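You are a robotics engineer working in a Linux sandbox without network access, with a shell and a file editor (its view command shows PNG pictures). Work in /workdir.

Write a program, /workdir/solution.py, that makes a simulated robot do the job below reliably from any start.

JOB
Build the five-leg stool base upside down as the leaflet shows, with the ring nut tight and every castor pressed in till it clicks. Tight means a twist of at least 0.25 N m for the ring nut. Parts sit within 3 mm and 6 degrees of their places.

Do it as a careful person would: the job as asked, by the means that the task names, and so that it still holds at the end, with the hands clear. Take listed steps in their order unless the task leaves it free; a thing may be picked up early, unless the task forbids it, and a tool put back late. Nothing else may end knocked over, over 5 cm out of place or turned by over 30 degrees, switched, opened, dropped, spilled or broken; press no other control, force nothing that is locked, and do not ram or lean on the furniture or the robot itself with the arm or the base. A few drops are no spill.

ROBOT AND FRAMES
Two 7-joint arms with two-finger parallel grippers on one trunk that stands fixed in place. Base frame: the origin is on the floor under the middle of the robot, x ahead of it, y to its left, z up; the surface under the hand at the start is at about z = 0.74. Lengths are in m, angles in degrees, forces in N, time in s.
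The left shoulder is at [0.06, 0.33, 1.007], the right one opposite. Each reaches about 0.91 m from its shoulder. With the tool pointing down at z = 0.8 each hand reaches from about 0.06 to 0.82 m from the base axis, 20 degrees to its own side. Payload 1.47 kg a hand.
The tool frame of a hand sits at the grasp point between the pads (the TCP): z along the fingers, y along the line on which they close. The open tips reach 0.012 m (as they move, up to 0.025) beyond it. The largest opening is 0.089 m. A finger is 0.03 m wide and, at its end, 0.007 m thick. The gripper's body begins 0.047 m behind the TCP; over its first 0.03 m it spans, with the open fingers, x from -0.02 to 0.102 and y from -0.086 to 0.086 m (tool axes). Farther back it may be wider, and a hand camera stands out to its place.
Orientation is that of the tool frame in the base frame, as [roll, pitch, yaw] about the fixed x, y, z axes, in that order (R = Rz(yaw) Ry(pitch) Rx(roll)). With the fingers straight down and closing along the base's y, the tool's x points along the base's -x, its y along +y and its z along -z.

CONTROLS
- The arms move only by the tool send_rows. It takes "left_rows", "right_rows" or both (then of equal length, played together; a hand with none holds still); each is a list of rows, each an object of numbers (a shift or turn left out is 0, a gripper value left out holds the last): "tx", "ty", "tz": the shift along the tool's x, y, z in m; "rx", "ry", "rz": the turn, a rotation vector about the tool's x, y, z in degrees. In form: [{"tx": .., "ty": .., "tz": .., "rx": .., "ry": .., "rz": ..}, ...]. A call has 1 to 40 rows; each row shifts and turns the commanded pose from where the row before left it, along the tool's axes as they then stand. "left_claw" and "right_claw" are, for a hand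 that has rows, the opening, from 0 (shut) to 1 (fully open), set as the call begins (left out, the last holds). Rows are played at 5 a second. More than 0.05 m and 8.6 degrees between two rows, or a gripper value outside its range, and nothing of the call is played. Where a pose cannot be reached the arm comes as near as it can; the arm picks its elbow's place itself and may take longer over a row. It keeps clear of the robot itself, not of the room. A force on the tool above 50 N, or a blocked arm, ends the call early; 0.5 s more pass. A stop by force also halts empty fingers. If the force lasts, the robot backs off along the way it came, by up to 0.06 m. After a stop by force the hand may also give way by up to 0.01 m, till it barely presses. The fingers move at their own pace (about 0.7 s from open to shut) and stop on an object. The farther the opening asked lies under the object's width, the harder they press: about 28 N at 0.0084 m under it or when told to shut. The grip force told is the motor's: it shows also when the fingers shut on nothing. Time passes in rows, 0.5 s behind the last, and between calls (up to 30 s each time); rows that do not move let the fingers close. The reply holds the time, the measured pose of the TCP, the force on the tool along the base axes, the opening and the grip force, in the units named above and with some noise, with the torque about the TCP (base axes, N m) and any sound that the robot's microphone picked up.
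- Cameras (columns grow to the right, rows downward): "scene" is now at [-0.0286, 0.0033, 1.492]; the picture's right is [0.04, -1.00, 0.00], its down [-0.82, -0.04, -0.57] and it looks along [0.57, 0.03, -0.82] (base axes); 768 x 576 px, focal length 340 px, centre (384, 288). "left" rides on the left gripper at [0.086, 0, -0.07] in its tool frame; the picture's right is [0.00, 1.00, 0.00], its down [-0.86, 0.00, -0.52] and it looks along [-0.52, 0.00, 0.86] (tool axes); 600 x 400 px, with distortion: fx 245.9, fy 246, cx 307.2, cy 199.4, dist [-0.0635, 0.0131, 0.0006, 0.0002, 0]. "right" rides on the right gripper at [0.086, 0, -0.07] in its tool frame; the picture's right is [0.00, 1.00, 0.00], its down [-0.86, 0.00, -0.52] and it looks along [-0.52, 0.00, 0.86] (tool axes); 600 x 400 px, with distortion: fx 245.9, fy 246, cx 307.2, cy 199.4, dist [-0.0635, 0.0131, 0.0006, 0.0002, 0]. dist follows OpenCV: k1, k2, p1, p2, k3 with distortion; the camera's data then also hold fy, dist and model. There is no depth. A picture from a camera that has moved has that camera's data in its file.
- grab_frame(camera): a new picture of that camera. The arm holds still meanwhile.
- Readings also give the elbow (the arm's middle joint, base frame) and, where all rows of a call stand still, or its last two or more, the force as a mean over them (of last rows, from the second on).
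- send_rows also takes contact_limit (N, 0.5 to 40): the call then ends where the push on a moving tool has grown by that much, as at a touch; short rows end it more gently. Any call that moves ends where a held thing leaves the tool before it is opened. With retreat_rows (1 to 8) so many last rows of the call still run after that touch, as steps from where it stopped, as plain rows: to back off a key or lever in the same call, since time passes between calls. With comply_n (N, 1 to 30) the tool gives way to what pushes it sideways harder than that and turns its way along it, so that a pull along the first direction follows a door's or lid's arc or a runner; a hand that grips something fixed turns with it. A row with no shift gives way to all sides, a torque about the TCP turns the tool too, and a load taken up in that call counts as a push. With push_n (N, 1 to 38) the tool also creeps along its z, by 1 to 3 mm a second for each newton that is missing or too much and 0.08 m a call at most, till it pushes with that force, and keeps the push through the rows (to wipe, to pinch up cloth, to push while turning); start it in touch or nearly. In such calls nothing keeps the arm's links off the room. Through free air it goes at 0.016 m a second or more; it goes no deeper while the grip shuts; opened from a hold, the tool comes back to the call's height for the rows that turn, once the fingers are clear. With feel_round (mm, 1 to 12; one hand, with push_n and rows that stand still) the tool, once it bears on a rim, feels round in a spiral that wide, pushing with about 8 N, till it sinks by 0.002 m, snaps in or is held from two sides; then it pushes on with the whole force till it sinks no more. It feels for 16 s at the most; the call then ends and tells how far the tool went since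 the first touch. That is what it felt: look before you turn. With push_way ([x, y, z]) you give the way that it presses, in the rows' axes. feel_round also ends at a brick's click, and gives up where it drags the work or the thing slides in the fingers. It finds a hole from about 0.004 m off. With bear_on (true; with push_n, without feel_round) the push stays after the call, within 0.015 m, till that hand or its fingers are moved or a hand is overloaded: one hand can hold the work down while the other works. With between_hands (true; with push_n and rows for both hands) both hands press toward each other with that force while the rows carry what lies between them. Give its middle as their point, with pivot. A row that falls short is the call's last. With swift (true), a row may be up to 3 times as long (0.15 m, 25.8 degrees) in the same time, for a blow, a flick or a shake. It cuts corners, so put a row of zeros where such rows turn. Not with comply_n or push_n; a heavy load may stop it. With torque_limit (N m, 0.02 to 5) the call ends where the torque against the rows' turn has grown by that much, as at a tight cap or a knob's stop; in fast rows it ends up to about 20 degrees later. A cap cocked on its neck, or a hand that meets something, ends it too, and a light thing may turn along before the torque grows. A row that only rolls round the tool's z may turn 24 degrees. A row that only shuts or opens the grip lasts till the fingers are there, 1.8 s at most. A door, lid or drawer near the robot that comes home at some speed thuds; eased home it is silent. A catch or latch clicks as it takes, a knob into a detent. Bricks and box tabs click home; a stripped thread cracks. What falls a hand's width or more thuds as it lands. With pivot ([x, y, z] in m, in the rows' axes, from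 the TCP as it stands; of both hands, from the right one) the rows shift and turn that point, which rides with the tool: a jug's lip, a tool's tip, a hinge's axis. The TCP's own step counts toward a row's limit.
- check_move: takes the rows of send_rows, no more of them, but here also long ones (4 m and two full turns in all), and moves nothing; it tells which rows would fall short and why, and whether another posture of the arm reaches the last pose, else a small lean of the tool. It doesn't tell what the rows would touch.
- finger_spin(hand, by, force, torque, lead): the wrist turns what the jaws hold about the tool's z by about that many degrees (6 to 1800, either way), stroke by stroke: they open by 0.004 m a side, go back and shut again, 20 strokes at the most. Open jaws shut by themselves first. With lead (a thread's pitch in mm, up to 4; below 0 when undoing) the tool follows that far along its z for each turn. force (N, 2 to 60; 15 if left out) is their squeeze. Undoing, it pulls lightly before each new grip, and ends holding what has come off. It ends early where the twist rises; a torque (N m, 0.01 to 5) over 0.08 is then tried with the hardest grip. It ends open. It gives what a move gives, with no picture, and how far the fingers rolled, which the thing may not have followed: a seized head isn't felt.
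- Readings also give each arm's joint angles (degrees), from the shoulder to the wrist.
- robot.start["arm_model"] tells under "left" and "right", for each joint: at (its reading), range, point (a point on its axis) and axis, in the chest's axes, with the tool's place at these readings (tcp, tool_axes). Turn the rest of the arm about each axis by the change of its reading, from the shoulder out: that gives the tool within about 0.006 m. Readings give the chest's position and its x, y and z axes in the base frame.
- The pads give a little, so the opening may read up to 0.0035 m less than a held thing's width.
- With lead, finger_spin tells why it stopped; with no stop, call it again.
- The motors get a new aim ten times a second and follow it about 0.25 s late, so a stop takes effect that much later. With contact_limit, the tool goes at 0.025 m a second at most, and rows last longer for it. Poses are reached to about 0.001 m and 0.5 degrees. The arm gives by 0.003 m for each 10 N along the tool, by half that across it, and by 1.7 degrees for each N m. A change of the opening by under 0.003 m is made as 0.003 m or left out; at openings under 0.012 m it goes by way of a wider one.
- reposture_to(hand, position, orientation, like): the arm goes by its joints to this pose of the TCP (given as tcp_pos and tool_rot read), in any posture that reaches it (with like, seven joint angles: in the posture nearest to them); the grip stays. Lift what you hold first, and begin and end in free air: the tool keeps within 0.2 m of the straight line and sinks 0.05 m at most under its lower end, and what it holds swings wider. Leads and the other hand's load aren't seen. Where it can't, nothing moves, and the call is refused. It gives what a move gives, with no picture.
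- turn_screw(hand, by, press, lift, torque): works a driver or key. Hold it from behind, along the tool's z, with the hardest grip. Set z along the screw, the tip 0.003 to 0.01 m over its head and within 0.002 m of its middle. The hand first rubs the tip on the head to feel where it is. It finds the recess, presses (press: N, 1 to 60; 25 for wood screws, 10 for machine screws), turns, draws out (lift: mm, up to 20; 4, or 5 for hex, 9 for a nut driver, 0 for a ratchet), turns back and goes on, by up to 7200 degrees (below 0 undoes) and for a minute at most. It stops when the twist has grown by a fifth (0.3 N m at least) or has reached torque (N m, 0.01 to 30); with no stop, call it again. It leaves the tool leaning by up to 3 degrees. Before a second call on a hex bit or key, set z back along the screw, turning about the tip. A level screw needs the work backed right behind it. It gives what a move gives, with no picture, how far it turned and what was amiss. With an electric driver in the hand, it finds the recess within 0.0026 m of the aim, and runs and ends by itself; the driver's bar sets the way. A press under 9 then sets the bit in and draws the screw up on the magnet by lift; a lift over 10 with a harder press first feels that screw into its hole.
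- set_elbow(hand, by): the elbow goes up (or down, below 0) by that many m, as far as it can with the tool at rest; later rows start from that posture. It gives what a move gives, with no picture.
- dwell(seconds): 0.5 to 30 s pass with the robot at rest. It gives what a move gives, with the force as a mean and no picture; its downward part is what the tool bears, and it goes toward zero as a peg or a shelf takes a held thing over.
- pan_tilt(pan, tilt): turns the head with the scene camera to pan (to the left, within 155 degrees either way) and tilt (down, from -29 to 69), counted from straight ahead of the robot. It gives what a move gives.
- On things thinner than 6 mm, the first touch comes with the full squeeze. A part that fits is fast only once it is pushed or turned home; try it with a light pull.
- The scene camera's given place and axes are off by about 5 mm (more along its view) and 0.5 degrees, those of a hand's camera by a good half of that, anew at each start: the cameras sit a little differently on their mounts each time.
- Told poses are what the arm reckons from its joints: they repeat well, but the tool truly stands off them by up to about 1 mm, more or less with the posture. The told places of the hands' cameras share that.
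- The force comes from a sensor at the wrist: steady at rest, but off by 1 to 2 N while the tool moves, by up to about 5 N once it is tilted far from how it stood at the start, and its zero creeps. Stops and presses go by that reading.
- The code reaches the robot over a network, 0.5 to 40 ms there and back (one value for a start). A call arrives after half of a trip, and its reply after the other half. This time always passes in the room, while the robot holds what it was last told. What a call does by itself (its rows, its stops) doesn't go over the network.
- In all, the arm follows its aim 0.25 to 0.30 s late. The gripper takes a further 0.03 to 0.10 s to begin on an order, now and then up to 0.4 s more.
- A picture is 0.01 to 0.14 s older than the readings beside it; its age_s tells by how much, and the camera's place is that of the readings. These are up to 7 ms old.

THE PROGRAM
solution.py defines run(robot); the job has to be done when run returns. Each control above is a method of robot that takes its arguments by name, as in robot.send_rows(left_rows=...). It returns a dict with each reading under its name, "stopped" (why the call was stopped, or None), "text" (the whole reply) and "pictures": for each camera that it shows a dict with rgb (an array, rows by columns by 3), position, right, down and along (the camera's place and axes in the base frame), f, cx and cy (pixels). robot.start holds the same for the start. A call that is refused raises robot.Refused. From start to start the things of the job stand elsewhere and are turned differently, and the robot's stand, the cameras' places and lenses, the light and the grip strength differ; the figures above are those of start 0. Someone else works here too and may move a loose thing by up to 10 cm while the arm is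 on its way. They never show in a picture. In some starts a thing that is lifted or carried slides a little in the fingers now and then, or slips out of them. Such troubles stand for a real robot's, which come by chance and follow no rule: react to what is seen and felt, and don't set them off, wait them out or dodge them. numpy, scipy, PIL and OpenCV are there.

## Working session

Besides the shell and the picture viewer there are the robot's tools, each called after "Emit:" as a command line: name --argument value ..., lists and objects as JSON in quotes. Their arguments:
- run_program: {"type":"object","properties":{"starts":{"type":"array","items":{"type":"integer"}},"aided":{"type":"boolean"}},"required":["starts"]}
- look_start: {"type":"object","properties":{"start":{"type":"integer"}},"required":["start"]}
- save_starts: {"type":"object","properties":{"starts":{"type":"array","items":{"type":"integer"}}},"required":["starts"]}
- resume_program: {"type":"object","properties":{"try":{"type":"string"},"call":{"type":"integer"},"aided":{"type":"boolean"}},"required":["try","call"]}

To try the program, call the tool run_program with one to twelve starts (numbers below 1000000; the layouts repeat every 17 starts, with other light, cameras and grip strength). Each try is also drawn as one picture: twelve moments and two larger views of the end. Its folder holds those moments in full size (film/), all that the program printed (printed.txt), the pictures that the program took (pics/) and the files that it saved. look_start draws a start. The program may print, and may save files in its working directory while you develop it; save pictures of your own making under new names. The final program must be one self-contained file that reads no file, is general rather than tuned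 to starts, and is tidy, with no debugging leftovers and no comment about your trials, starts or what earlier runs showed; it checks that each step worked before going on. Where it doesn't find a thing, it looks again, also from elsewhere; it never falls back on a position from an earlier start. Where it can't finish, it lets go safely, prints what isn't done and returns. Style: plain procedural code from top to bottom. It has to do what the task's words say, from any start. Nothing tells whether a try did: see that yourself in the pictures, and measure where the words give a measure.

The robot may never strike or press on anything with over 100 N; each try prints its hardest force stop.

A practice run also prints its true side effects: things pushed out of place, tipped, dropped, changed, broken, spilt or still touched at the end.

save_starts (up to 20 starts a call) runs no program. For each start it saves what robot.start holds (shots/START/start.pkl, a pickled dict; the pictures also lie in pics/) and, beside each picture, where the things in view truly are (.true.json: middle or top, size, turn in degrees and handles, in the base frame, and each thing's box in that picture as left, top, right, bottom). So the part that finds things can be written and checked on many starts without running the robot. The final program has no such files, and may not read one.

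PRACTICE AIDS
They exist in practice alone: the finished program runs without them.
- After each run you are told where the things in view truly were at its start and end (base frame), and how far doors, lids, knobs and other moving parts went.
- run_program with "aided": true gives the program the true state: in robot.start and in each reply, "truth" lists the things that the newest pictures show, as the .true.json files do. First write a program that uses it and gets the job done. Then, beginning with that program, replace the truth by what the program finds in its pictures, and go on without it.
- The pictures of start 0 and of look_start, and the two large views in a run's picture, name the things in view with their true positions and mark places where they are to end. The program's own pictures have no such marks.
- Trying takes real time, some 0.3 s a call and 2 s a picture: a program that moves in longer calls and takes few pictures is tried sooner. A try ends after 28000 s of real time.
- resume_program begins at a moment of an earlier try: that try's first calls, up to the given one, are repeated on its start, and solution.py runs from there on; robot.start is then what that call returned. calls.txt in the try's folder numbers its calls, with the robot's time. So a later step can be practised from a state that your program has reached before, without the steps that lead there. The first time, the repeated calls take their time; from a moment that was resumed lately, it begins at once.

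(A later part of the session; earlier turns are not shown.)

```bash
cd /workdir && cat src/j_job.py; cat dev_common.py; cat lg.sh
```

```text
# ---------------------------------------------------------------- the survey

COUNTS = {"tray": 1, "board": 1, "hub": 1, "plate": 1, "nut": 1, "leg": 5, "insert": 5, "castor": 5}


def guess_room(view):
    """The table's front edge and the wall at its right, roughly, from the head's first picture."""
    xs, ys = np.arange(0.12, 1.2, 0.003), np.arange(-0.75, 0.8, 0.003)
    spots = pixels(view, apply(inverse(camera_of(view)), grid_of(xs, ys, ROOM["table"])))
    image = np.log(sample(view["rgb"].astype(np.float32), spots).mean(2) + 10)
    step = np.median(ndimage.gaussian_filter1d(image[:, (ys > -0.15) & (ys < 0.3)], 1, axis=0, order=1), axis=1)
    front = xs[(xs < 0.5) & (step >= min(0.08, step[xs < 0.5].max()))][-1]
    crease = np.median(ndimage.gaussian_filter1d(image[(xs > front + 0.02) & (xs < front + 0.75)], 2.5, order=2), axis=0)
    ROOM.update(front=front, wall=ys[np.argmax(crease * (ys < -0.42))] + 0.012,
                leaflet=shift(front + 0.44, 0.05, ROOM["table"]) @ turn(Y, 30))


def measure_room(volume):
    """The front edge, the wall and the leaflet, from the pictures of the whole table."""
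    edges = volume["paints"][PAINTS.index("edge"), 0]
    xs, ys = (low + VOXEL * np.arange(size) for low, size in zip(volume["low"], edges.shape))
    across = np.median(edges[:, (ys > -0.2) & (ys < 0.4)], 1) * (np.abs(xs - ROOM["front"]) < 0.03)
    along = np.median(edges[(xs > ROOM["front"]) & (xs < ROOM["front"] + 0.5)], 0) * (np.abs(ys - ROOM["wall"]) < 0.03)
    if across.max() > 40:
        ROOM["front"] = xs[across > across.max() / 2][-1] - 0.004
    if along.max() > 20:
        ROOM["wall"] = ys[along > along.max() / 2].mean() + 0.006
    frames = [frame for _, frame in guesses(volume, "leaflet") if frame[0, 3] > ROOM["front"] + 0.35]
    if frames:
        leaflet = {"kind": "leaflet", "pose": frames[0]}
        ROOM["leaflet"] = refit(leaflet, volume["views"], (10, 10, 1, 0.2, 1, 3), (16, 10, 6, 3))["pose"]


def note_parts(volume, *kinds):
    """Add the parts of these kinds that are still missing, as far as the pictures show them."""
    for kind in kinds:
        if len(parts_of(kind)) < COUNTS[kind]:
            ROOM["parts"] += find(volume, kind, COUNTS[kind] - len(parts_of(kind)), things_but())


def missing_kinds():
    return [kind for kind, count in COUNTS.items() if len(parts_of(kind)) < count]


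def look_for_missing(views):
    """Look more closely at one stretch of the table after another while parts are missing."""
    for x, y in ((0.1, ROOM["wall"] + 0.12), (0.38, ROOM["wall"] + 0.12), (0.42, -0.15), (0.1, -0.1),
                 (0.42, 0.45), (0.12, 0.5), (0.3, 0.15)):
        if missing_kinds():
            point = np.array([ROOM["front"] + x, y, ROOM["table"]])
            views = views + look_around(nearer_hand(point), point, 0.3, 3)
            note_parts(paint_volume(views, point[:2] - 0.22, point[:2] + 0.22), *missing_kinds())


def survey():
    """Find the room and the hub, learn from the hub how the cameras sit, then find the other parts."""
    for _ in range(4):
        ROOM["parts"] = []
        views = look_everywhere()
        volume = whole_table(views)
        measure_room(volume)
        note_parts(volume, "hub")
        for hub in parts_of("hub"):
            close = [look_around(hand, middle_of(hub), 0.23, 4) for hand in HANDS]
            if all(pictures and calibrate(pictures, hub) for pictures in close):
                note_found(hub, level_fit(hub, close[0] + close[1], []))
                calibrate(views[-1:], hub)
                views += close[0] + close[1]
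                note_parts(whole_table(views), *COUNTS)
                look_for_missing(views)
                return
    raise Failed("the hub is not to be found")


# ---------------------------------------------------------------- the steps

def choose_site():
    """Where to build: clear of other things, on the table, and with every socket in easy reach."""
    sites = np.array([shift(x, y, ROOM["table"]) @ turn(Z, yaw) for x in ROOM["front"] + np.arange(0.16, 0.32, 0.01)
                      for y in np.arange(-0.08, 0.2, 0.01) for yaw in range(0, 72, 6)])
    points = apply(sites, np.array([(seat @ shift(x, 0, 0.008))[:3, 3] for seat in LEG_SEATS
                                    for x in np.linspace(0.02, 0.2024, 10)]))
    sockets = points[:, 9::10]

    def short(values, least, scale):
        return (np.maximum(0, least - values) / scale) ** 2

    cost = short(gap_to(parts_of(*BOARDS), points).min(1), 0.034, 0.005)
    cost += short(sockets[..., 0].min(1), ROOM["front"] + 0.005, 0.012)
    cost += short(room_gap(sockets + 0.12 * Z).min(1), 0.11, 0.025)
    for part in parts_of("plate", "nut", "insert", "castor"):
        cost += np.minimum(8, short(gap_to([part], points, 0.05).min(1), 0.045, 0.008))
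    cost += short(gap_to(parts_of("leg"), sites[:, :3, 3] + 0.01 * Z, 0.1), 0.09, 0.005)
    reaches = [length((sockets - shoulder(hand))[..., :2]) for hand in HANDS]
    left, right = (short(0.66, reach, 0.08) + short(0.76, reach, 0.02) + short(reach, 0.34, 0.06) for reach in reaches)
    cost += np.minimum(left + 1.5, right).sum(1)
    best = np.argsort(cost)[:180:3]
    seats = (sites[best, None] @ np.array(LEG_SEATS) @ CASTOR_SEAT).reshape(-1, 4, 4)
    pressing = efforts(seats, PRESSING, parts_of(*BOARDS)).min((0, 2)).reshape(-1, 5)
    return sites[best[np.argmin(cost[best] + np.minimum(pressing, 50).sum(1))]]


def persist(step, part):
    """Do a step with a part, and try again after a mishap."""
    for attempt in range(7):
        try:
            if attempt:
                recover(part, attempt in (2, 5))
            return step(part)
        except Failed as trouble:
            print(f"Trouble: {trouble}.")
    raise Failed(f"the {part['kind']} could not be fitted")


def next_part(kind):
    """The loose part of this kind that is easiest to take; legs that lie in the way come first."""
    if len(parts_of(kind)) == COUNTS[kind] == 1:
        return parts_of(kind)[0]
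    if not parts_of(kind, state="loose"):
        note_parts(whole_table(look_everywhere()), kind)
        look_for_missing([])
    loose, ghosts = parts_of(kind, state="loose"), [{"kind": "leg", "pose": pose_of(slot)} for slot in free_slots()]
    require(loose, f"no {kind} is to be found")

    def trouble(part):
        return min(ease_of(part), 20) + 200 * gap_to(ghosts, apply(part["pose"], MODELS[kind]["skin"][:200]), 0.03).min()

    return min(loose, key=trouble) if loose[1:] else loose[0]


def free_slots():
    hub = parts_of("hub")[0]
    slots = [place_at(seat, hub) for seat in LEG_SEATS]
    return [slot for slot in slots if all(leg["kind"] != "leg" or turn_between(leg["pose"], pose_of(slot)) > 30
                                          for leg in riders_of(hub))]


def next_leg_for(kind):
    """The leg that still lacks a part of this kind and is hardest for the right hand to reach."""
    legs = [leg for leg in parts_of("leg") if all(rider["kind"] != kind for rider in riders_of(leg))]
    return max(legs, key=lambda leg: length((leg["pose"] @ SOCKET)[:3, 3] - shoulder("right")))


def any_way_round(seat, base):
    return [place_at(seat @ turn(Z, angle), base) for angle in ROUND]


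def height_over_seat(hand, part, place):
    """How far a part that was let go stands over its seat, by the pictures; inf where they don't show it."""
    views = [look(hand)]
    for _ in range(2):
        fits = []
        for height in (0, 0.005, 0.01):
            part["pose"] = shift(z=height) @ pose_of(place)
            fits.append(fit_together(place["base"], views, (part, (0.3, 0.3, 3, 0.3, 0.3, 1.5)))["riders"][-1])
        fit = max(fits, key=lambda fit: fit["share"])
        if fit["share"] > 0.33:
            height = fit["pose"][2, 3] - pose_of(place)[2, 3]
            part["pose"] = shift(z=height) @ pose_of(place)
            return height
        views = look_around(hand, pose_of(place)[:3, 3], 0.24, 2) or views
    part["pose"] = pose_of(place)
    return np.inf


def seat_under(part, places, height):
    """The place, if any, at which the part already stands, up to height over it."""
    def holds(place):
        miss = (part["pose"] - pose_of(place))[:3, 3]
        return length(miss[:2]) < 0.005 and -0.015 < miss[2] < height and turn_between(part["pose"], pose_of(place)) < 10

    return next(filter(holds, places), None)


def note_built(part, place):
    part.update(pose=pose_of(place), base=place["base"], seat=place["seat"], state="built", firm=True)


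def set_hub(hub):
    site = choose_site()
    put(*bring(hub, [place_at(site @ turn(Z, 72 * k)) for k in range(5)]))
    require(length((hub["pose"] - site)[:3, 3]) < 0.01, "the hub is not at its place")


def drop_in(part, seats, allowed, beyond):
    """Lower a part till it is so far beyond one of its seats, let go, and see that it lies there; returns the seat."""
    place = seat_under(part, seats, allowed)
    if not place:
        goals = [{**seat, "seat": seat["seat"] @ shift(z=max(0, -beyond))} for seat in seats]
        hand, goal = bring(part, goals)
        line_up(hand, goal)
        lower(hand, goal, max(0, beyond))
        let_go(hand)
        place = next(seat for seat, above in zip(seats, goals) if above is goal)
        require(height_over_seat(hand, part, place) < allowed, f"the {part['kind']} does not lie in its place")
    return place


def fit_leg(leg):
    def gap(slot, things):
        return gap_to(things, apply(pose_of(slot), MODELS["leg"]["skin"][:400])).min()

    others = without(loose_parts(), leg)
    while all(gap(slot, others) < 0.006 for slot in free_slots()):
        put_aside(min(others, key=lambda thing: gap(free_slots()[0], [thing])))
    note_built(leg, drop_in(leg, [slot for slot in free_slots() if gap(slot, others) >= 0.006], 0.003, 0.004))


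def fit_plate(plate):
    note_built(plate, drop_in(plate, any_way_round(shift(z=0.046), parts_of("hub")[0]), 0.004, 0.004))


def start_nut(nut):
    note_built(nut, drop_in(nut, any_way_round(shift(z=0.068), parts_of("hub")[0]), 0.004, 0.001))


def steady(legs, degrees, hands, room=0.0):
    """Shut a hand round the outer half of one of these legs, swinging it in its slot; returns that hand.

    Room may be left round the hub's axis for the other hand.
    """
    swung = shift(0.015) @ turn(Z, degrees) @ shift(-0.015)
    grasps = [{**grasp, "open": grasp["open"] + 0.016} for grasp in GRASPS["leg"] if grasp["use"] == "carry"]
    cost = efforts([leg["pose"] @ swung for leg in legs], grasps, things_but(*legs))
    cost[[hand not in hands for hand in HANDS]] = np.inf
    for k, grasp in enumerate(grasps):
        points = apply(LEG_SEATS[0] @ grasp["pose"], np.vstack([hand_points(0.03), [(-0.05, 0, -0.3), (0.05, 0, -0.3)]]))
        cost[..., k] -= 2 * grasp["cost"]
        if length(points[points[:, 2] > 0.085, :2]).min() < room or grasp["pose"][0, 3] < 0.09:
            cost[..., k] = np.inf
    for side, which, best in zip(*np.unravel_index(np.argsort(cost, None)[:6], cost.shape)):
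        hand, leg, grasp = HANDS[side], legs[which], grasps[best]
        if np.isfinite(cost[side, which, best]) and approach(hand, leg["pose"] @ swung @ grasp["pose"], grasp["open"]):
            require(see(leg, [look(hand)]), "a leg is not where it was")
            close_in(hand, leg["pose"] @ swung @ grasp["pose"])
            require(opening(hand) > 0.02, "the leg was not gripped")
            move(leg, leg["pose"] @ swung)
            return hand
    raise Failed("a leg cannot be held")


def screw_nut(nut):
    """One hand holds a leg at the end of its play while the other turns the nut down till it is tight."""
    hub, hand = nut["base"], nearer_hand(nut["pose"][:3, 3])
    legs = [leg for leg in parts_of("leg") if leg["pose"][1, 0] * ROBOT["arm"][hand]["side"] > 0.2]
    helper = steady(legs, 2.2, [other(hand)], 0.125)
    depth = GRASPS["nut"][0]["pose"][2, 3]
    heading = heading_of(hub["pose"][:3, 3] - shoulder(hand)) + 120

    def start(rise):
        return downward((*hub["pose"][:2, 3], nut["pose"][2, 3] + depth + rise), heading)

    set_opening(hand, 0.07)
    go(hand, start(0.06), start(0))
    close_in(hand, start(0))
    for _ in range(16):
        require(abs(opening(hand) - 0.055) < 0.004, "the nut was not gripped")
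        before = tool(hand)[2, 3]
        stopped = play(hand, [{"rz": 6}] * 40, push_n=2, torque_limit=0.2)
        nut["pose"] = shift(z=tool(hand)[2, 3] - before) @ nut["pose"]
        if stopped and twist_up(hand):
            break
        set_opening(hand, 0.07)
        require(swing(hand, start(0), postures_for(hand, start(0)[None], near=joints(hand))[0][0]), "the wrist is stuck")
        set_opening(hand, 0)
    else:
        raise Failed("the nut does not get tight")
    back_off(hand, 0.07)
    back_off(helper, 0.055)
    require(height_over_seat(hand, nut, place_at(shift(z=0.062), hub)) < 0.003, "the nut is not down on the plate")


def twist_up(hand):
    """Turn on in small steps till the wrist keeps a twist well over the one asked for."""
    twists = []
    for _ in range(10):
        play(hand, [{"rz": 1}] * 2 + [{}] * 3)
        twists.append(reading(hand, "wrist_torque")[2])
        if min(twists[-2:]) > 0.4 and twists[1:]:
            return True
    return False


def fit_insert(insert):
    """Let an insert drop into its socket, and press it down if it stays high."""
    place = drop_in(insert, any_way_round(INSERT_SEAT, next_leg_for("insert")), 0.013, -0.01)
    if (insert["pose"] - pose_of(place))[2, 3] > 0.0025:
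        require(tamp(insert, pose_of(place)[:3, 3] + 0.0311 * Z, 8) < 0.003, "the insert does not go down")
    note_built(insert, place)


SWIVELS = np.arange(-180, 181, 15)


def swivel_efforts(castor, seat):
    """For each hand, swivel and grasp: the effort of turning a castor in its socket till it trails outward."""
    cost = efforts([pose_of(seat) @ turn(Z, angle) for angle in SWIVELS], PRESSING, things_but(castor))
    for half in (cost[:, 12:], cost[:, 12::-1]):
        half[:] = np.maximum.accumulate(half, axis=1)
    return cost + np.abs(SWIVELS)[:, None] / 90


def swivel(castor, seat):
    """Grip a castor that stands in its socket, and turn it till it trails outward; returns the hand."""
    angle = heading_of((inverse(pose_of(seat)) @ castor["pose"])[:3, 0])
    castor.update(pose=pose_of(seat) @ shift(z=0.0015) @ turn(Z, angle), firm=True)
    cost = swivel_efforts(castor, seat)[:, np.abs(SWIVELS - angle).argmin()]
    for side, best in zip(*np.unravel_index(np.argsort(cost, None)[:4], cost.shape)):
        hand = HANDS[side]
        if np.isfinite(cost[side, best]) and grip(hand, castor, PRESSING[best]):
            rest = heading_of((inverse(tool(hand) @ castor["in_hand"]) @ pose_of(seat))[:3, 0])
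            rest, count = (rest + angle + 180) % 360 - 180 - angle, int(abs(angle) / 6) + 2
            row = dict(zip(("rx", "ry", "rz"), (tool(hand)[2, :3] * rest / count).tolist()))
            play(hand, [row] * count + [{}], pivot=castor["in_hand"][:3, 3].tolist())
            require(turn_between(tool(hand) @ castor["in_hand"], pose_of(seat)) < 5, "the castor did not turn")
            return hand
    raise Failed("the castor cannot be turned")


def press_home(hand, castor, seat):
    """Press a castor down in short steps till it clicks: in the grip, or with the fingertips if it slides there."""
    for depth in (0.009, 0.003, 0.003, 0.003):
        if "snap" not in ROBOT["heard"] and reading(hand, "contact_force")[2] < 33:
            glide(hand, shift(z=-depth) @ tool(hand), step=0.002)
    play(hand, [dict(zip(("tx", "ty", "tz"), (tool(hand)[2, :3] * reading(hand, "contact_force")[2] / 3500).tolist())), {}])
    let_go(hand)
    castor["pose"] = pose_of(seat)
    for force in (30, 40):
        if "snap" not in ROBOT["heard"]:
            tamp(castor, (pose_of(seat) @ WHEEL)[:3, 3] + 0.025 * Z, force)
    require("snap" in ROBOT["heard"], "the castor did not click")


def fit_castor(castor):
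    """Stand a castor in its socket, turn it to trail outward if it doesn't, and press it till it clicks."""
    if not castor["firm"] and not castor["stops"]:
        hunt(castor)
    seat = place_at(CASTOR_SEAT, next_leg_for("castor"))
    goals = [seat] + [place_at(CASTOR_SEAT @ turn(Z, angle), seat["base"], STOP_COST + cost, ("fit", "carry"))
                      for angle, cost in zip(SWIVELS, swivel_efforts(castor, seat).min((0, 2))) if np.isfinite(cost)]
    place, ROBOT["heard"] = seat_under(castor, goals[1:], 0.01), ""
    if not place:
        hand, place = bring(castor, goals)
        line_up(hand, place)
        lower(hand, place, 0.0)
        if place is not seat:
            let_go(hand)
    if place is not seat:
        hand = swivel(castor, seat)
    press_home(hand, castor, seat)
    note_built(castor, seat)


def crooked_legs(hub):
    """The legs that have swung in their slots, each with the degrees by which it has."""
    centre = hub["pose"][:3, 3] + 0.03 * Z
    views = look_around(nearer_hand(centre), centre, 0.31, 4)
    for leg in parts_of("leg"):
        move(leg, hub["pose"] @ leg["seat"])
    require(see(hub, views), "the stool is not where it was")
    crooked = []
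    for leg, fit in zip(riders_of(hub), fit_together(hub, views)["riders"]):
        if leg["kind"] == "leg":
            require(fit["share"] > 0.25, "a leg does not show in its slot")
            crooked.append((leg, heading_of((inverse(leg["pose"]) @ fit["pose"])[:3, 0])))
            move(leg, fit["pose"])
    return [(leg, degrees) for leg, degrees in crooked if abs(degrees) > 0.8]


def straighten_legs(hub):
    """The legs have some play in their slots: bring those that have swung back to the middle of it."""
    for _ in range(3):
        crooked = crooked_legs(hub)
        if not crooked:
            return
        for leg, degrees in crooked:
            back_off(steady([leg], -degrees, HANDS), 0.055)


def give_up():
    """Set down whatever is still held, gently."""
    for hand in list(ROBOT["held"]):
        glide(hand, shift(z=ROOM["table"] - tool(hand)[2, 3]) @ tool(hand), step=0.005, contact_limit=4)
        let_go(hand)


def begin(robot):
    ROBOT.update(link=robot, now=robot.start, mount={camera: np.eye(4) for camera in (*HANDS, "scene")})
    learn_arms(robot.start)
    guess_room(make_view("scene", robot.start["pictures"]["scene"]))
    travel("left", rest_pose("left"))
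    park("right")
    park("left")


def steps():
    """The leaflet's steps, each with the kind of part that it is about."""
    return ([(set_hub, "hub")] + [(fit_leg, "leg")] * 5 + [(fit_plate, "plate"), (start_nut, "nut"), (screw_nut, "nut")]
            + [(straighten_legs, "hub")] + [(fit_insert, "insert")] * 5 + [(fit_castor, "castor")] * 5
            + [(straighten_legs, "hub")])


def run(robot):
    try:
        begin(robot)
        survey()
        for step, kind in steps():
            persist(step, next_part(kind))
        print("The stool base is built.")
    except Failed as trouble:
        print(f"Not done: {trouble}.")
        give_up()
    for hand in HANDS:
        travel(hand, rest_pose(hand))
import pickle, json, glob, sys, time, os, traceback
for f in sorted(glob.glob(SRC+'/[a-z]_*.py')): exec(compile(open(f).read(),f,'exec'))
DEV={'calls':0,'pics':0,'log':open('dev.txt','w',1),'t0':time.time()}
def dlog(*a): print(f"[{DEV['calls']} t{ROBOT['now']['t']:.0f}]",*a,file=DEV['log'])
def r1(x,k=1000): return np.round(np.asarray(x)*k,1).tolist()
def six(T): return r1(T[:3,3])+r1(Rotation.from_matrix(T[:3,:3]).as_rotvec(degrees=True),1)
def dsix(A,B): return r1(B[:3,3]-A[:3,3])+r1(Rotation.from_matrix(B[:3,:3]@A[:3,:3].T).as_rotvec(degrees=True),1)
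_command=command
def command(name,**a):
    DEV['calls']+=1
    if ROBOT['now']['t']>2300: raise RuntimeError('too long')
    try: r=_command(name,**a)
    except ROBOT['link'].Refused as e: dlog('    REFUSED',name,str(e)[:200]); raise
    if name=='grab_frame':
        DEV['pic']=r['pictures'][a['camera']]; DEV['truth']=r.get('truth'); return r
    h=a.get('hand') or ('left' if 'left_rows' in a else 'right')
    extra={k:(np.round(v,2).tolist()) for k,v in a.items() if not k.endswith('rows') and k not in('hand','like','position','orientation')}
    txt=' | '.join(l for l in r['text'].split('\n') if not l.startswith(('left','right','t:','chest','head ')))
    if DEV.get('verbose') and a.get(h+'_rows',[{}])[0] and r['%s_contact_force'%h][2]>3 or r.get('stopped') or name not in('send_rows','reposture_to') or any(k in a for k in('contact_limit','push_n','comply_n','torque_limit')) or 'heard' in r['text'] or 'short' in txt:
        dlog('     ',name if name!='send_rows' else '',h,extra,'F',r1(reading(h,'contact_force'),1),'w',r1(opening(h)),'z',r1(tool(h)[2,3]),'Tz',reading(h,'wrist_torque')[2],txt[:200])
    if name=='reposture_to':
        d=np.abs(np.array(a['like'])-reading(h,'joint angles')).max()
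        if d>8: dlog('      POSTURE off by',round(d),h,r1(a['like'],1),r1(reading(h,'joint angles'),1))
    return r
_make_view=make_view
def make_view(camera,picture):
    v=_make_view(camera,picture); v['call']=DEV['calls']; return v
def gam(rgb,g=0.7): return (255*(rgb[:,:,::-1]/255.)**g).astype(np.uint8)
def shot(view,parts,name='',s=1.5):
    im=cv2.resize(gam(view['rgb']),None,fx=s,fy=s,interpolation=cv2.INTER_CUBIC); cam=camera_of(view)
    for k,part in enumerate(parts):
        T=inverse(cam)@part['pose']; pts,_=seen_edges(view,part['kind'],T,[p for p in parts if p is not part])
        for u in (pixels(view,apply(T,pts))+.5)*s-.5: cv2.circle(im,(int(u[0]*8),int(u[1]*8)),6,((0,0,255),(0,255,0),(255,0,0))[min(k,2)],-1,cv2.LINE_AA,3)
    cv2.putText(im,f"{view['call']} {name}",(5,20),0,.7,(0,255,255),2); cv2.imwrite(f"o{view['call']:04d}{name}.jpg",im)
def slim(v): return {k:x for k,x in v.items() if k not in('paints','slopes')}
def fat(v):
    smooth=cv2.GaussianBlur(v['rgb'].astype(np.float32),(0,0),0.7); v['slopes']=[np.rint(cv2.Sobel(smooth,cv2.CV_32F,dx,1-dx,scale=2)).astype(np.int16) for dx in (1,0)]; return v
def state(): return (DEV['calls'],ROOM,{k:ROBOT[k] for k in ROBOT if k not in('link','now')},{k:x for k,x in ROBOT['now'].items() if k not in('pictures','truth')})
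def checkpoint(name): pickle.dump(state(),open(f'ck_{name}.pkl','wb'))
def restore(robot,path):
    n,room,rob,_=pickle.load(open(path,'rb')); DEV['calls']=n; ROOM.update(room); ROBOT.update(rob); ROBOT['link']=robot; ROBOT['now']=robot.start
def case(name,part,views): pickle.dump((state(),[k for k,p in enumerate(ROOM['parts']) if p is part],[slim(v) for v in views]),open(f"c{DEV['calls']:04d}{name}.pkl",'wb'))
_refit=refit
def refit(*a,**k):
    r=_refit(*a,**k); DEV['shares'].append(round(float(r["share"]),2)); DEV['last']=r; return r
DEV['shares']=[]
_see=see
def see(part,views,*a,**k):
    DEV['shares']=[]; T=part['pose']; case('see',part,views[:4]); ok=_see(part,views,*a,**k)
    dlog('    see',part['kind'],ok,DEV['shares'][:8],dsix(T,part['pose']))
    if views: shot(views[0],[part]+riders_of(part)+[p for p in ROBOT['held'].values() if p is not part],'see')
    return ok
_see_held=see_held
def see_held(hand,view):
    DEV['shares']=[]; p=ROBOT['held'][hand]; T=p['gripped']; case('held',p,[view])
    try: return _see_held(hand,view)
    finally: dlog('    held',p['kind'],DEV['shares'][:1],max(DEV['shares']),dsix(T,p['in_hand']),'w',r1(opening(hand))); shot(view,[p],'held')
_hos=height_over_seat
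def height_over_seat(hand,part,place):
    DEV['shares']=[]; r=_hos(hand,part,place); dlog('    height',part['kind'],r1(r),DEV['shares'],round(DEV['last']['riders'][-1]['share'],2)); return r
_grip=grip
def grip(hand,part,grasp):
    T=part['pose']@grasp['pose']; dlog('  grip',hand,part['kind'],r1(part['pose'][:3,3]),r1(part['pose'][2,:3],1),grasp['use'],'cost %.1f lean %.0f w %.0f'%(grasp['cost'],angle_between(T[:3,2],-Z),1000*grasp['width'])); r=_grip(hand,part,grasp); dlog('    gripped',r,'w',r1(opening(hand))); return r
_line_up=line_up
def line_up(hand,place):
    T=tool_over(hand,place,0); dlog('  line_up',(place['base'] or {}).get('kind'),r1(pose_of(place)[:3,3]),'lean %.0f cost %.1f'%(angle_between(T[:3,2],-Z),place['cost'])); _line_up(hand,place); dlog('    offset',r1(offset_from(hand,place)))
_lower=lower
def lower(hand,place,*a):
    try: _lower(hand,place,*a)
    finally: dlog('    lowered',r1(offset_from(hand,place)))
_ff=full_fit
def full_fit(guess,views,things):
    r=_ff(guess,views,things)
    if any(guess is p for p in ROOM['parts']):
        case('hunt',guess,views); dlog('    fit',guess['kind'],len(views),round(float(r['share']),2),r1(r['pose'][2,:3],1),r.get('firm',''))
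        if guess['kind']=='castor': shot(views[0],[r],'hunt')
    return r
_tamp=tamp
def tamp(part,top,force):
    r=_tamp(part,top,force); dlog('    tamp',part['kind'],r1(r)); return r
_ph=press_home
def press_home(hand,castor,seat):
    dlog('  press',r1(offset_from(hand,seat)),'turn',dsix(pose_of(seat),tool(hand)@castor['in_hand'])[3:]); DEV['verbose']=True
    try: _ph(hand,castor,seat)
    finally: DEV['verbose']=False
def traced(name):
    f=globals()[name]
    def g(*a,**k):
        if name[:4] in('fit_','set_','star','scre','stra'): checkpoint(f"{DEV['calls']:04d}{name}")
        dlog(name.upper(),*[x['kind'] for x in a if isinstance(x,dict) and 'kind' in x],'real %.0f cpu %.0f'%(time.time()-DEV['t0'],time.process_time()))
        try: return f(*a,**k)
        except Failed as e: dlog('FAILED',name,e); raise
    globals()[name]=g
for name in 'survey set_hub fit_leg fit_plate start_nut screw_nut straighten_legs fit_insert fit_castor recover hunt make_room put_aside steady swivel look_again find_stool give_up'.split():
    if name in globals(): traced(name)
_survey=survey
def survey():
    _survey(); dlog('room',r1([ROOM['front'],ROOM['wall']]),six(ROOM['leaflet']),[six(m) for m in ROBOT['mount'].values()])
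    for k in COUNTS: dlog('  ',k,*[f"{r1(middle_of(p))}/{p['share']:.2f}{'F'*p['firm']}" for p in parts_of(k)])
_crooked=crooked_legs
def crooked_legs(hub):
    r=_crooked(hub); dlog('    stool',[dsix(hub['pose']@l['seat'],l['pose'])[5] for l in parts_of('leg')],[round(float(f["share"]),2) for f in DEV['last']['riders']]); return r
_put=put
def put(hand,place):
    T=tool_over(hand,place,0); dlog('  put',r1(pose_of(place)[:3,3]),r1(pose_of(place)[2,:3],1),'lean %.0f cost %.1f'%(angle_between(T[:3,2],-Z),place['cost']),place['giver'] or ''); _put(hand,place)
_nf=note_found
def note_found(part,fit): dlog('    found',part['kind'],round(fit['share'],2),dsix(part['pose'],fit['pose']),fit.get('firm')); _nf(part,fit)
_twist=twist_up
def twist_up(hand):
    r=_twist(hand); dlog('    twist_up',r,reading(hand,'wrist_torque'),reading(other(hand),'contact_force')); return r
_run=run
def run(robot):
    try: _run(robot)
    except Exception: dlog(traceback.format_exc()); print(traceback.format_exc()[-400:])
    import resource; dlog('END real %.0f cpu %.0f mem %d'%(time.time()-DEV['t0'],time.process_time(),resource.getrusage(0).ru_maxrss//1024))
#!/bin/bash
# lg.sh run from to
awk -v a=${2:-0} -v b=${3:-99999} '{n=substr($1,2)+0; if($1 !~ /^\[/ || (n>=a && n<=b)) print}' runs/$1/dev.txt | sed -e "s/stopped in row \([0-9]*\) ([a-z]* hand): the force on the tool changed by as much.*/STOP\1/" -e "s/stopped in row \([0-9]*\) ([a-z]* hand): the torque grew.*/TSTOP\1/" -e "s/'//g" -e 's/contact_limit/cl/; s/comply_n/cn/; s/-0\.0\([],]\)/0\1/g; s/\.0\([],]\)/\1/g; s/, / /g; s/   */  /g' | sed -E "s/np.float64\(([^)]*)\)/\1/g; s/^\[([0-9]+) t[0-9]+\] */\1 /; s/ real [0-9]+ cpu [0-9]+//; s/([ \[-])0\./\1./g" | cut -c1-${4:-200}
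```

```bash
cd /workdir && for s in 53 54 55 56 58 59 63 65 66 67; do echo "== $s"; grep -n "FAILED\|^.*END" runs/021_start$s/dev.txt | cut -c1-110 | head -12; done
```

```text
== 53
105:[209 t329] FAILED fit_leg the leg did not go in
520:[1064 t1780] END real 3352 cpu 346 mem 420
== 54
125:[240 t340] FAILED start_nut the nut is not where it was
425:[858 t1341] END real 2823 cpu 264 mem 440
== 55
369:[714 t1148] FAILED fit_castor the castor is not where it was
406:[809 t1286] END real 2620 cpu 199 mem 417
== 56
430:[949 t1557] END real 3055 cpu 296 mem 440
== 58
346:[765 t1154] FAILED fit_castor the castor did not click
369:[816 t1234] FAILED fit_castor the castor did not click
394:[906 t1359] FAILED fit_castor the castor did not click
417:[957 t1441] FAILED fit_castor the castor did not click
549:[1248 t1903] END real 3487 cpu 302 mem 424
== 59
72:[220 t319] FAILED fit_leg the leg slipped out
284:[659 t997] FAILED make_room the castor is out of reach
285:[659 t997] FAILED fit_castor the castor is out of reach
294:[684 t1048] FAILED make_room the castor is out of reach
295:[684 t1048] FAILED fit_castor the castor is out of reach
306:[749 t1141] FAILED make_room the castor is out of reach
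307:[749 t1141] FAILED fit_castor the castor is out of reach
316:[771 t1182] FAILED make_room the castor is out of reach
317:[771 t1182] FAILED fit_castor the castor is out of reach
326:[796 t1230] FAILED make_room the castor is out of reach
327:[796 t1230] FAILED fit_castor the castor is out of reach
338:[861 t1324] FAILED make_room the castor is out of reach
== 63
142:[352 t514] FAILED steady a leg is not where it was
143:[352 t514] FAILED screw_nut a leg is not where it was
150:[369 t539] FAILED steady a leg is not where it was
151:[369 t539] FAILED screw_nut a leg is not where it was
160:[425 t605] FAILED steady a leg is not where it was
161:[425 t605] FAILED screw_nut a leg is not where it was
168:[442 t630] FAILED steady a leg is not where it was
169:[442 t630] FAILED screw_nut a leg is not where it was
176:[459 t655] FAILED steady a leg is not where it was
177:[459 t655] FAILED screw_nut a leg is not where it was
186:[515 t721] FAILED steady a leg is not where it was
187:[515 t721] FAILED screw_nut a leg is not where it was
== 65
28:[93 t157] FAILED fit_leg the left hand met something
345:[704 t1132] FAILED fit_castor the castor did not click
368:[755 t1214] FAILED fit_castor the castor did not click
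393:[845 t1339] FAILED fit_castor the castor did not click
416:[896 t1424] FAILED fit_castor the castor did not click
439:[947 t1510] FAILED fit_castor the castor did not click
464:[1037 t1637] FAILED fit_castor the castor did not click
487:[1088 t1721] FAILED fit_castor the castor did not click
489:[1090 t1725] END real 3426 cpu 327 mem 432
== 66
92:[191 t291] FAILED fit_leg the leg was not gripped well
247:[500 t808] FAILED fit_insert the insert was not gripped well
257:[524 t839] FAILED make_room the insert is out of reach
258:[524 t839] FAILED fit_insert the insert is out of reach
269:[586 t916] FAILED make_room the insert is out of reach
270:[586 t916] FAILED fit_insert the insert is out of reach
280:[605 t950] FAILED make_room the insert is out of reach
281:[605 t950] FAILED fit_insert the insert is out of reach
291:[627 t986] FAILED make_room the insert is out of reach
292:[627 t986] FAILED fit_insert the insert is out of reach
303:[689 t1064] FAILED make_room the insert is out of reach
304:[689 t1064] FAILED fit_insert the insert is out of reach
== 67
377:[740 t1181] END real 2377 cpu 203 mem 401
```

```bash
cd /workdir && ./lg.sh 021_start63 335 375 170; ls runs/021_start63/ | grep -E "^o03[4-9]|^c03[4-9]"
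```

```text
337 line_up hub [620.7 -2 808.3] lean 0 cost .0
339 held nut [.49] .49 [-.2 .2 -.5 .2 -2.4 0] w 55.7
339 see hub True [.55] [.9 .9 0 0 0 .2]
342 held nut [.5] .5 [-.3 -.3 .2 .3 -2.6 0] w 55.7
342 see hub True [.57] [-.2 -.3 0 0 0 0]
342 offset [.1 .5 19.4]
343 right {cl: 5 cn: 2} F [-.2 0 1.1] w 55.2 z 834.1 Tz -.02 STOP7
343 lowered [.6 -.4 -.2]
347 height nut .9 [.58 .58 .57] .56
347 SCREW_NUT nut
347 STEADY
352 see leg False [.27] [0 0 0 0 0 0]
352 FAILED steady a leg is not where it was
352 FAILED screw_nut a leg is not where it was
352 RECOVER nut
354 FIND_STOOL
364 see hub True [.51] [-.8 -.1 .1 0 0 -.2]
364 SCREW_NUT nut
364 STEADY
369 see leg False [.28] [0 0 0 0 0 0]
369 FAILED steady a leg is not where it was
369 FAILED screw_nut a leg is not where it was
369 RECOVER nut
371 FIND_STOOL
c0342held.pkl
c0342see.pkl
c0352see.pkl
c0364see.pkl
c0369see.pkl
c0381see.pkl
o0342held.jpg
o0342see.jpg
o0352see.jpg
o0358see.jpg
o0369see.jpg
o0375see.jpg
```

```bash
cd /workdir && ./lg.sh 021_start59 620 700 170; ./lg.sh 021_start66 480 530 170
```

```text
631 fit castor 4 .56 [-.1 0 1] 
631 found castor .56 [-1.5 1.6 -.9 1.5 1.2 -.3] None
631 grip right castor [672.6 -519.6 751.7] [-.1 0 1] fit cost .5 lean 8 w 48
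635 see castor True [.65] [-.6 .1 .5 -.1 .1 -.3]
637 right {cl: 5} F [-.1 -1 -.3] w 59.7 z 819.1 Tz .03 
638 gripped True w 47.9
641 put [389.5 -101.3 740.5] [-.1 0 1] lean 8 cost 7.4 
643 held castor [.55] .55 [.6 .3 .1 0 .1 0] w 47.9
645 right {cl: 3} F [-.4 -.9 0] w 47.9 z 807.0 Tz .01 STOP11
647 HUNT castor
659 fit castor 4 .01 [-.2 -.1 1] 
659 found castor .55 [116.9 1.9 78.2 -43.5 -171.7 -1.3] False
659 MAKE_ROOM castor
659 FAILED make_room the castor is out of reach
659 FAILED fit_castor the castor is out of reach
659 RECOVER castor
661 FIND_STOOL
671 see hub True [.65] [0 .1 0 0 0 .1]
671 HUNT castor
684 fit castor 4 .5 [.2 0 -1] 
684 found castor .5 [-.5 .1 .6 0 .1 .2] None
684 FIT_CASTOR castor
684 MAKE_ROOM castor
684 FAILED make_room the castor is out of reach
684 FAILED fit_castor the castor is out of reach
684 RECOVER castor
686 FIND_STOOL
696 see hub True [.65] [0 0 0 0 0 0]
696 HUNT castor
480 held insert [.46] .46 [-.5 -.9 -2 0 .5 0] w 23.7
480 see leg True [.58] [-2.3 3.3 0 0 0 .2]
483 held insert [.53] .53 [-.2 -.6 -2.1 -.2 .8 0] w 23.7
483 see leg True [.58] [-.3 -.4 0 0 0 .1]
483 offset [.1 -.2 23.3]
484 right {cl: 5 cn: 2} F [-.2 -.5 .2] w 23.7 z 809.2 Tz -.02 
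484 lowered [.3 0 -.6]
488 height insert 4.6 [.52 .51 .5] .69
492 right {cl: 8} F [-.4 -.6 .9] w 13.7 z 814.4 Tz -.02 STOP13
493 tamp insert .9
493 FIT_INSERT insert
493 grip right insert [507.2 -362.9 751.9] [0 0 1] fit cost .0 lean 0 w 23
497 see insert True [.6] [-.3 0 0 0 0 0]
497 see castor True [.41] [.9 .9 0 0 0 1]
499 right {cl: 5} F [-.1 -.5 .3] w 35.5 z 798.4 Tz -.03 
500 FAILED fit_insert the insert was not gripped well
500 RECOVER insert
502 FIND_STOOL
512 see hub True [.65] [.1 0 -.1 0 0 0]
512 HUNT insert
522 POSTURE off by 8 right [-4.1 1.4 0 128.8 6.5 49.1 -84.1] [4.2 1.6 -8.3 128.7 7 49.1 -84.3]
524 fit insert 3 .05 [-.2 0 1] 
524 found insert .56 [10.1 90.5 30.9 -.5 180 2] False
524 FIT_INSERT insert
524 MAKE_ROOM insert
524 FAILED make_room the insert is out of reach
524 FAILED fit_insert the insert is out of reach
524 RECOVER insert
526 FIND_STOOL
```

```bash
cd /workdir && ls runs/021_start59 | grep -E "^o06[3-9]"; ls runs/021_start66 | grep -E "^o0(49|5[0-3])"; cat mont.py; cat off.py
```

```text
o0635see.jpg
o0643held.jpg
o0650hunt.jpg
o0665see.jpg
o0675hunt.jpg
o0690see.jpg
o0497see.jpg
o0506see.jpg
o0530see.jpg
import sys
from PIL import Image, ImageDraw
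out=sys.argv[1]; cols=int(sys.argv[2]); sc=float(sys.argv[3]); fs=sys.argv[4:]
ims=[Image.open(f).convert('RGB') for f in fs]
w=int(max(i.width for i in ims)*sc); h=int(max(i.height for i in ims)*sc)
M=Image.new('RGB',(w*cols,h*((len(ims)+cols-1)//cols)))
for k,im in enumerate(ims):
    im=im.point(lambda v:int(255*(v/255)**0.7))
    im=im.resize((int(im.width*sc),int(im.height*sc)),Image.LANCZOS)
    ImageDraw.Draw(im).text((3,3),fs[k].split('/')[-1],fill=(255,255,0))
    M.paste(im,((k%cols)*w,(k//cols)*h))
M.save(out)
import pickle, glob, sys, time, re, traceback
for f in sorted(glob.glob('/workdir/src/[a-z]_*.py')): exec(compile(open(f).read(),f,'exec'))
def r1(x,k=1000): return np.round(np.asarray(x)*k,1).tolist()
def six(T): return r1(T[:3,3])+r1(Rotation.from_matrix(T[:3,:3]).as_rotvec(degrees=True),1)
def dsix(A,B): return r1(B[:3,3]-A[:3,3])+r1(Rotation.from_matrix(B[:3,:3]@A[:3,:3].T).as_rotvec(degrees=True),1)
def fat(v):
    v.setdefault('load',[])
    smooth=cv2.GaussianBlur(v['rgb'].astype(np.float32),(0,0),0.7); v['slopes']=[np.rint(cv2.Sobel(smooth,cv2.CV_32F,dx,1-dx,scale=2)).astype(np.int16) for dx in (1,0)]; return v
def load_case(path):
    (n,room,rob,now),k,views=pickle.load(open(glob.glob(path)[0],'rb')); ROOM.update(room); ROBOT.update(rob); ROBOT['now']=now
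    return (ROOM['parts'][k[0]] if k else None),[fat(v) for v in views]
TRUTH={}
for l in open('/workdir/v/truth.txt'):
    if l.startswith('start'): cur=TRUTH.setdefault(int(l.split()[1]),[])
    else:
        m=re.match(r'\s+\w+ (\w+) (\[.*?\]) (\[.*?\]) (\S+) (\S+)',l); cur.append((m[1],np.array(eval(m[2])),float(m[4]),float(m[5])))
def box_middle(p): s=MODELS[p['kind']]['skin']; return apply(p['pose'],(s.max(0)+s.min(0))[None]/2)[0]
def gam(rgb,g=0.7): return (255*(rgb[:,:,::-1]/255.)**g).astype(np.uint8)
def grid(ims,cols,out):
    h=max(i.shape[0] for i in ims); w=max(i.shape[1] for i in ims); M=np.zeros((h*((len(ims)+cols-1)//cols),w*cols,3),np.uint8)
    for k,i in enumerate(ims): M[k//cols*h:k//cols*h+i.shape[0],k%cols*w:k%cols*w+i.shape[1]]=i
    cv2.imwrite(out,M)
def overlay(view,parts,c=None,size=None,px=500,others=(),text=''):
    cam=camera_of(view)
    if c is None: s=px/600; M=np.array([[s,0,0],[0,s,0]]); sh=(px,int(view['rgb'].shape[0]*s))
    else:
        l=apply(inverse(cam),np.array(c)[None])[0]; uv=pixels(view,l); s=px/(size*view['focus'][0]/l[2]); M=np.array([[s,0,px/2-s*uv[0]],[0,s,px/2-s*uv[1]]]); sh=(px,px)
    im=cv2.warpAffine(gam(view['rgb']),M,sh,flags=cv2.INTER_CUBIC)
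    for k,part in enumerate(parts):
        T=inverse(cam)@part['pose']; pts,_=seen_edges(view,part['kind'],T,[*others,*without(parts,part)])
        for u in pixels(view,apply(T,pts))@M[:,:2].T+M[:,2]: cv2.circle(im,(int(u[0]*8),int(u[1]*8)),7,((0,0,255),(0,255,0),(255,0,0))[min(k,2)],-1,cv2.LINE_AA,3)
    cv2.putText(im,text,(3,14),0,.5,(0,255,255)); return im
```

```bash
cd /workdir && python3 mont.py v/m.png 3 0.62 runs/021_start63/o0352see.jpg runs/021_start63/o0358see.jpg runs/021_start66/o0497see.jpg runs/021_start59/o0635see.jpg runs/021_start59/o0643held.jpg runs/021_start59/o0675hunt.jpg
```

```text
(no output)
```

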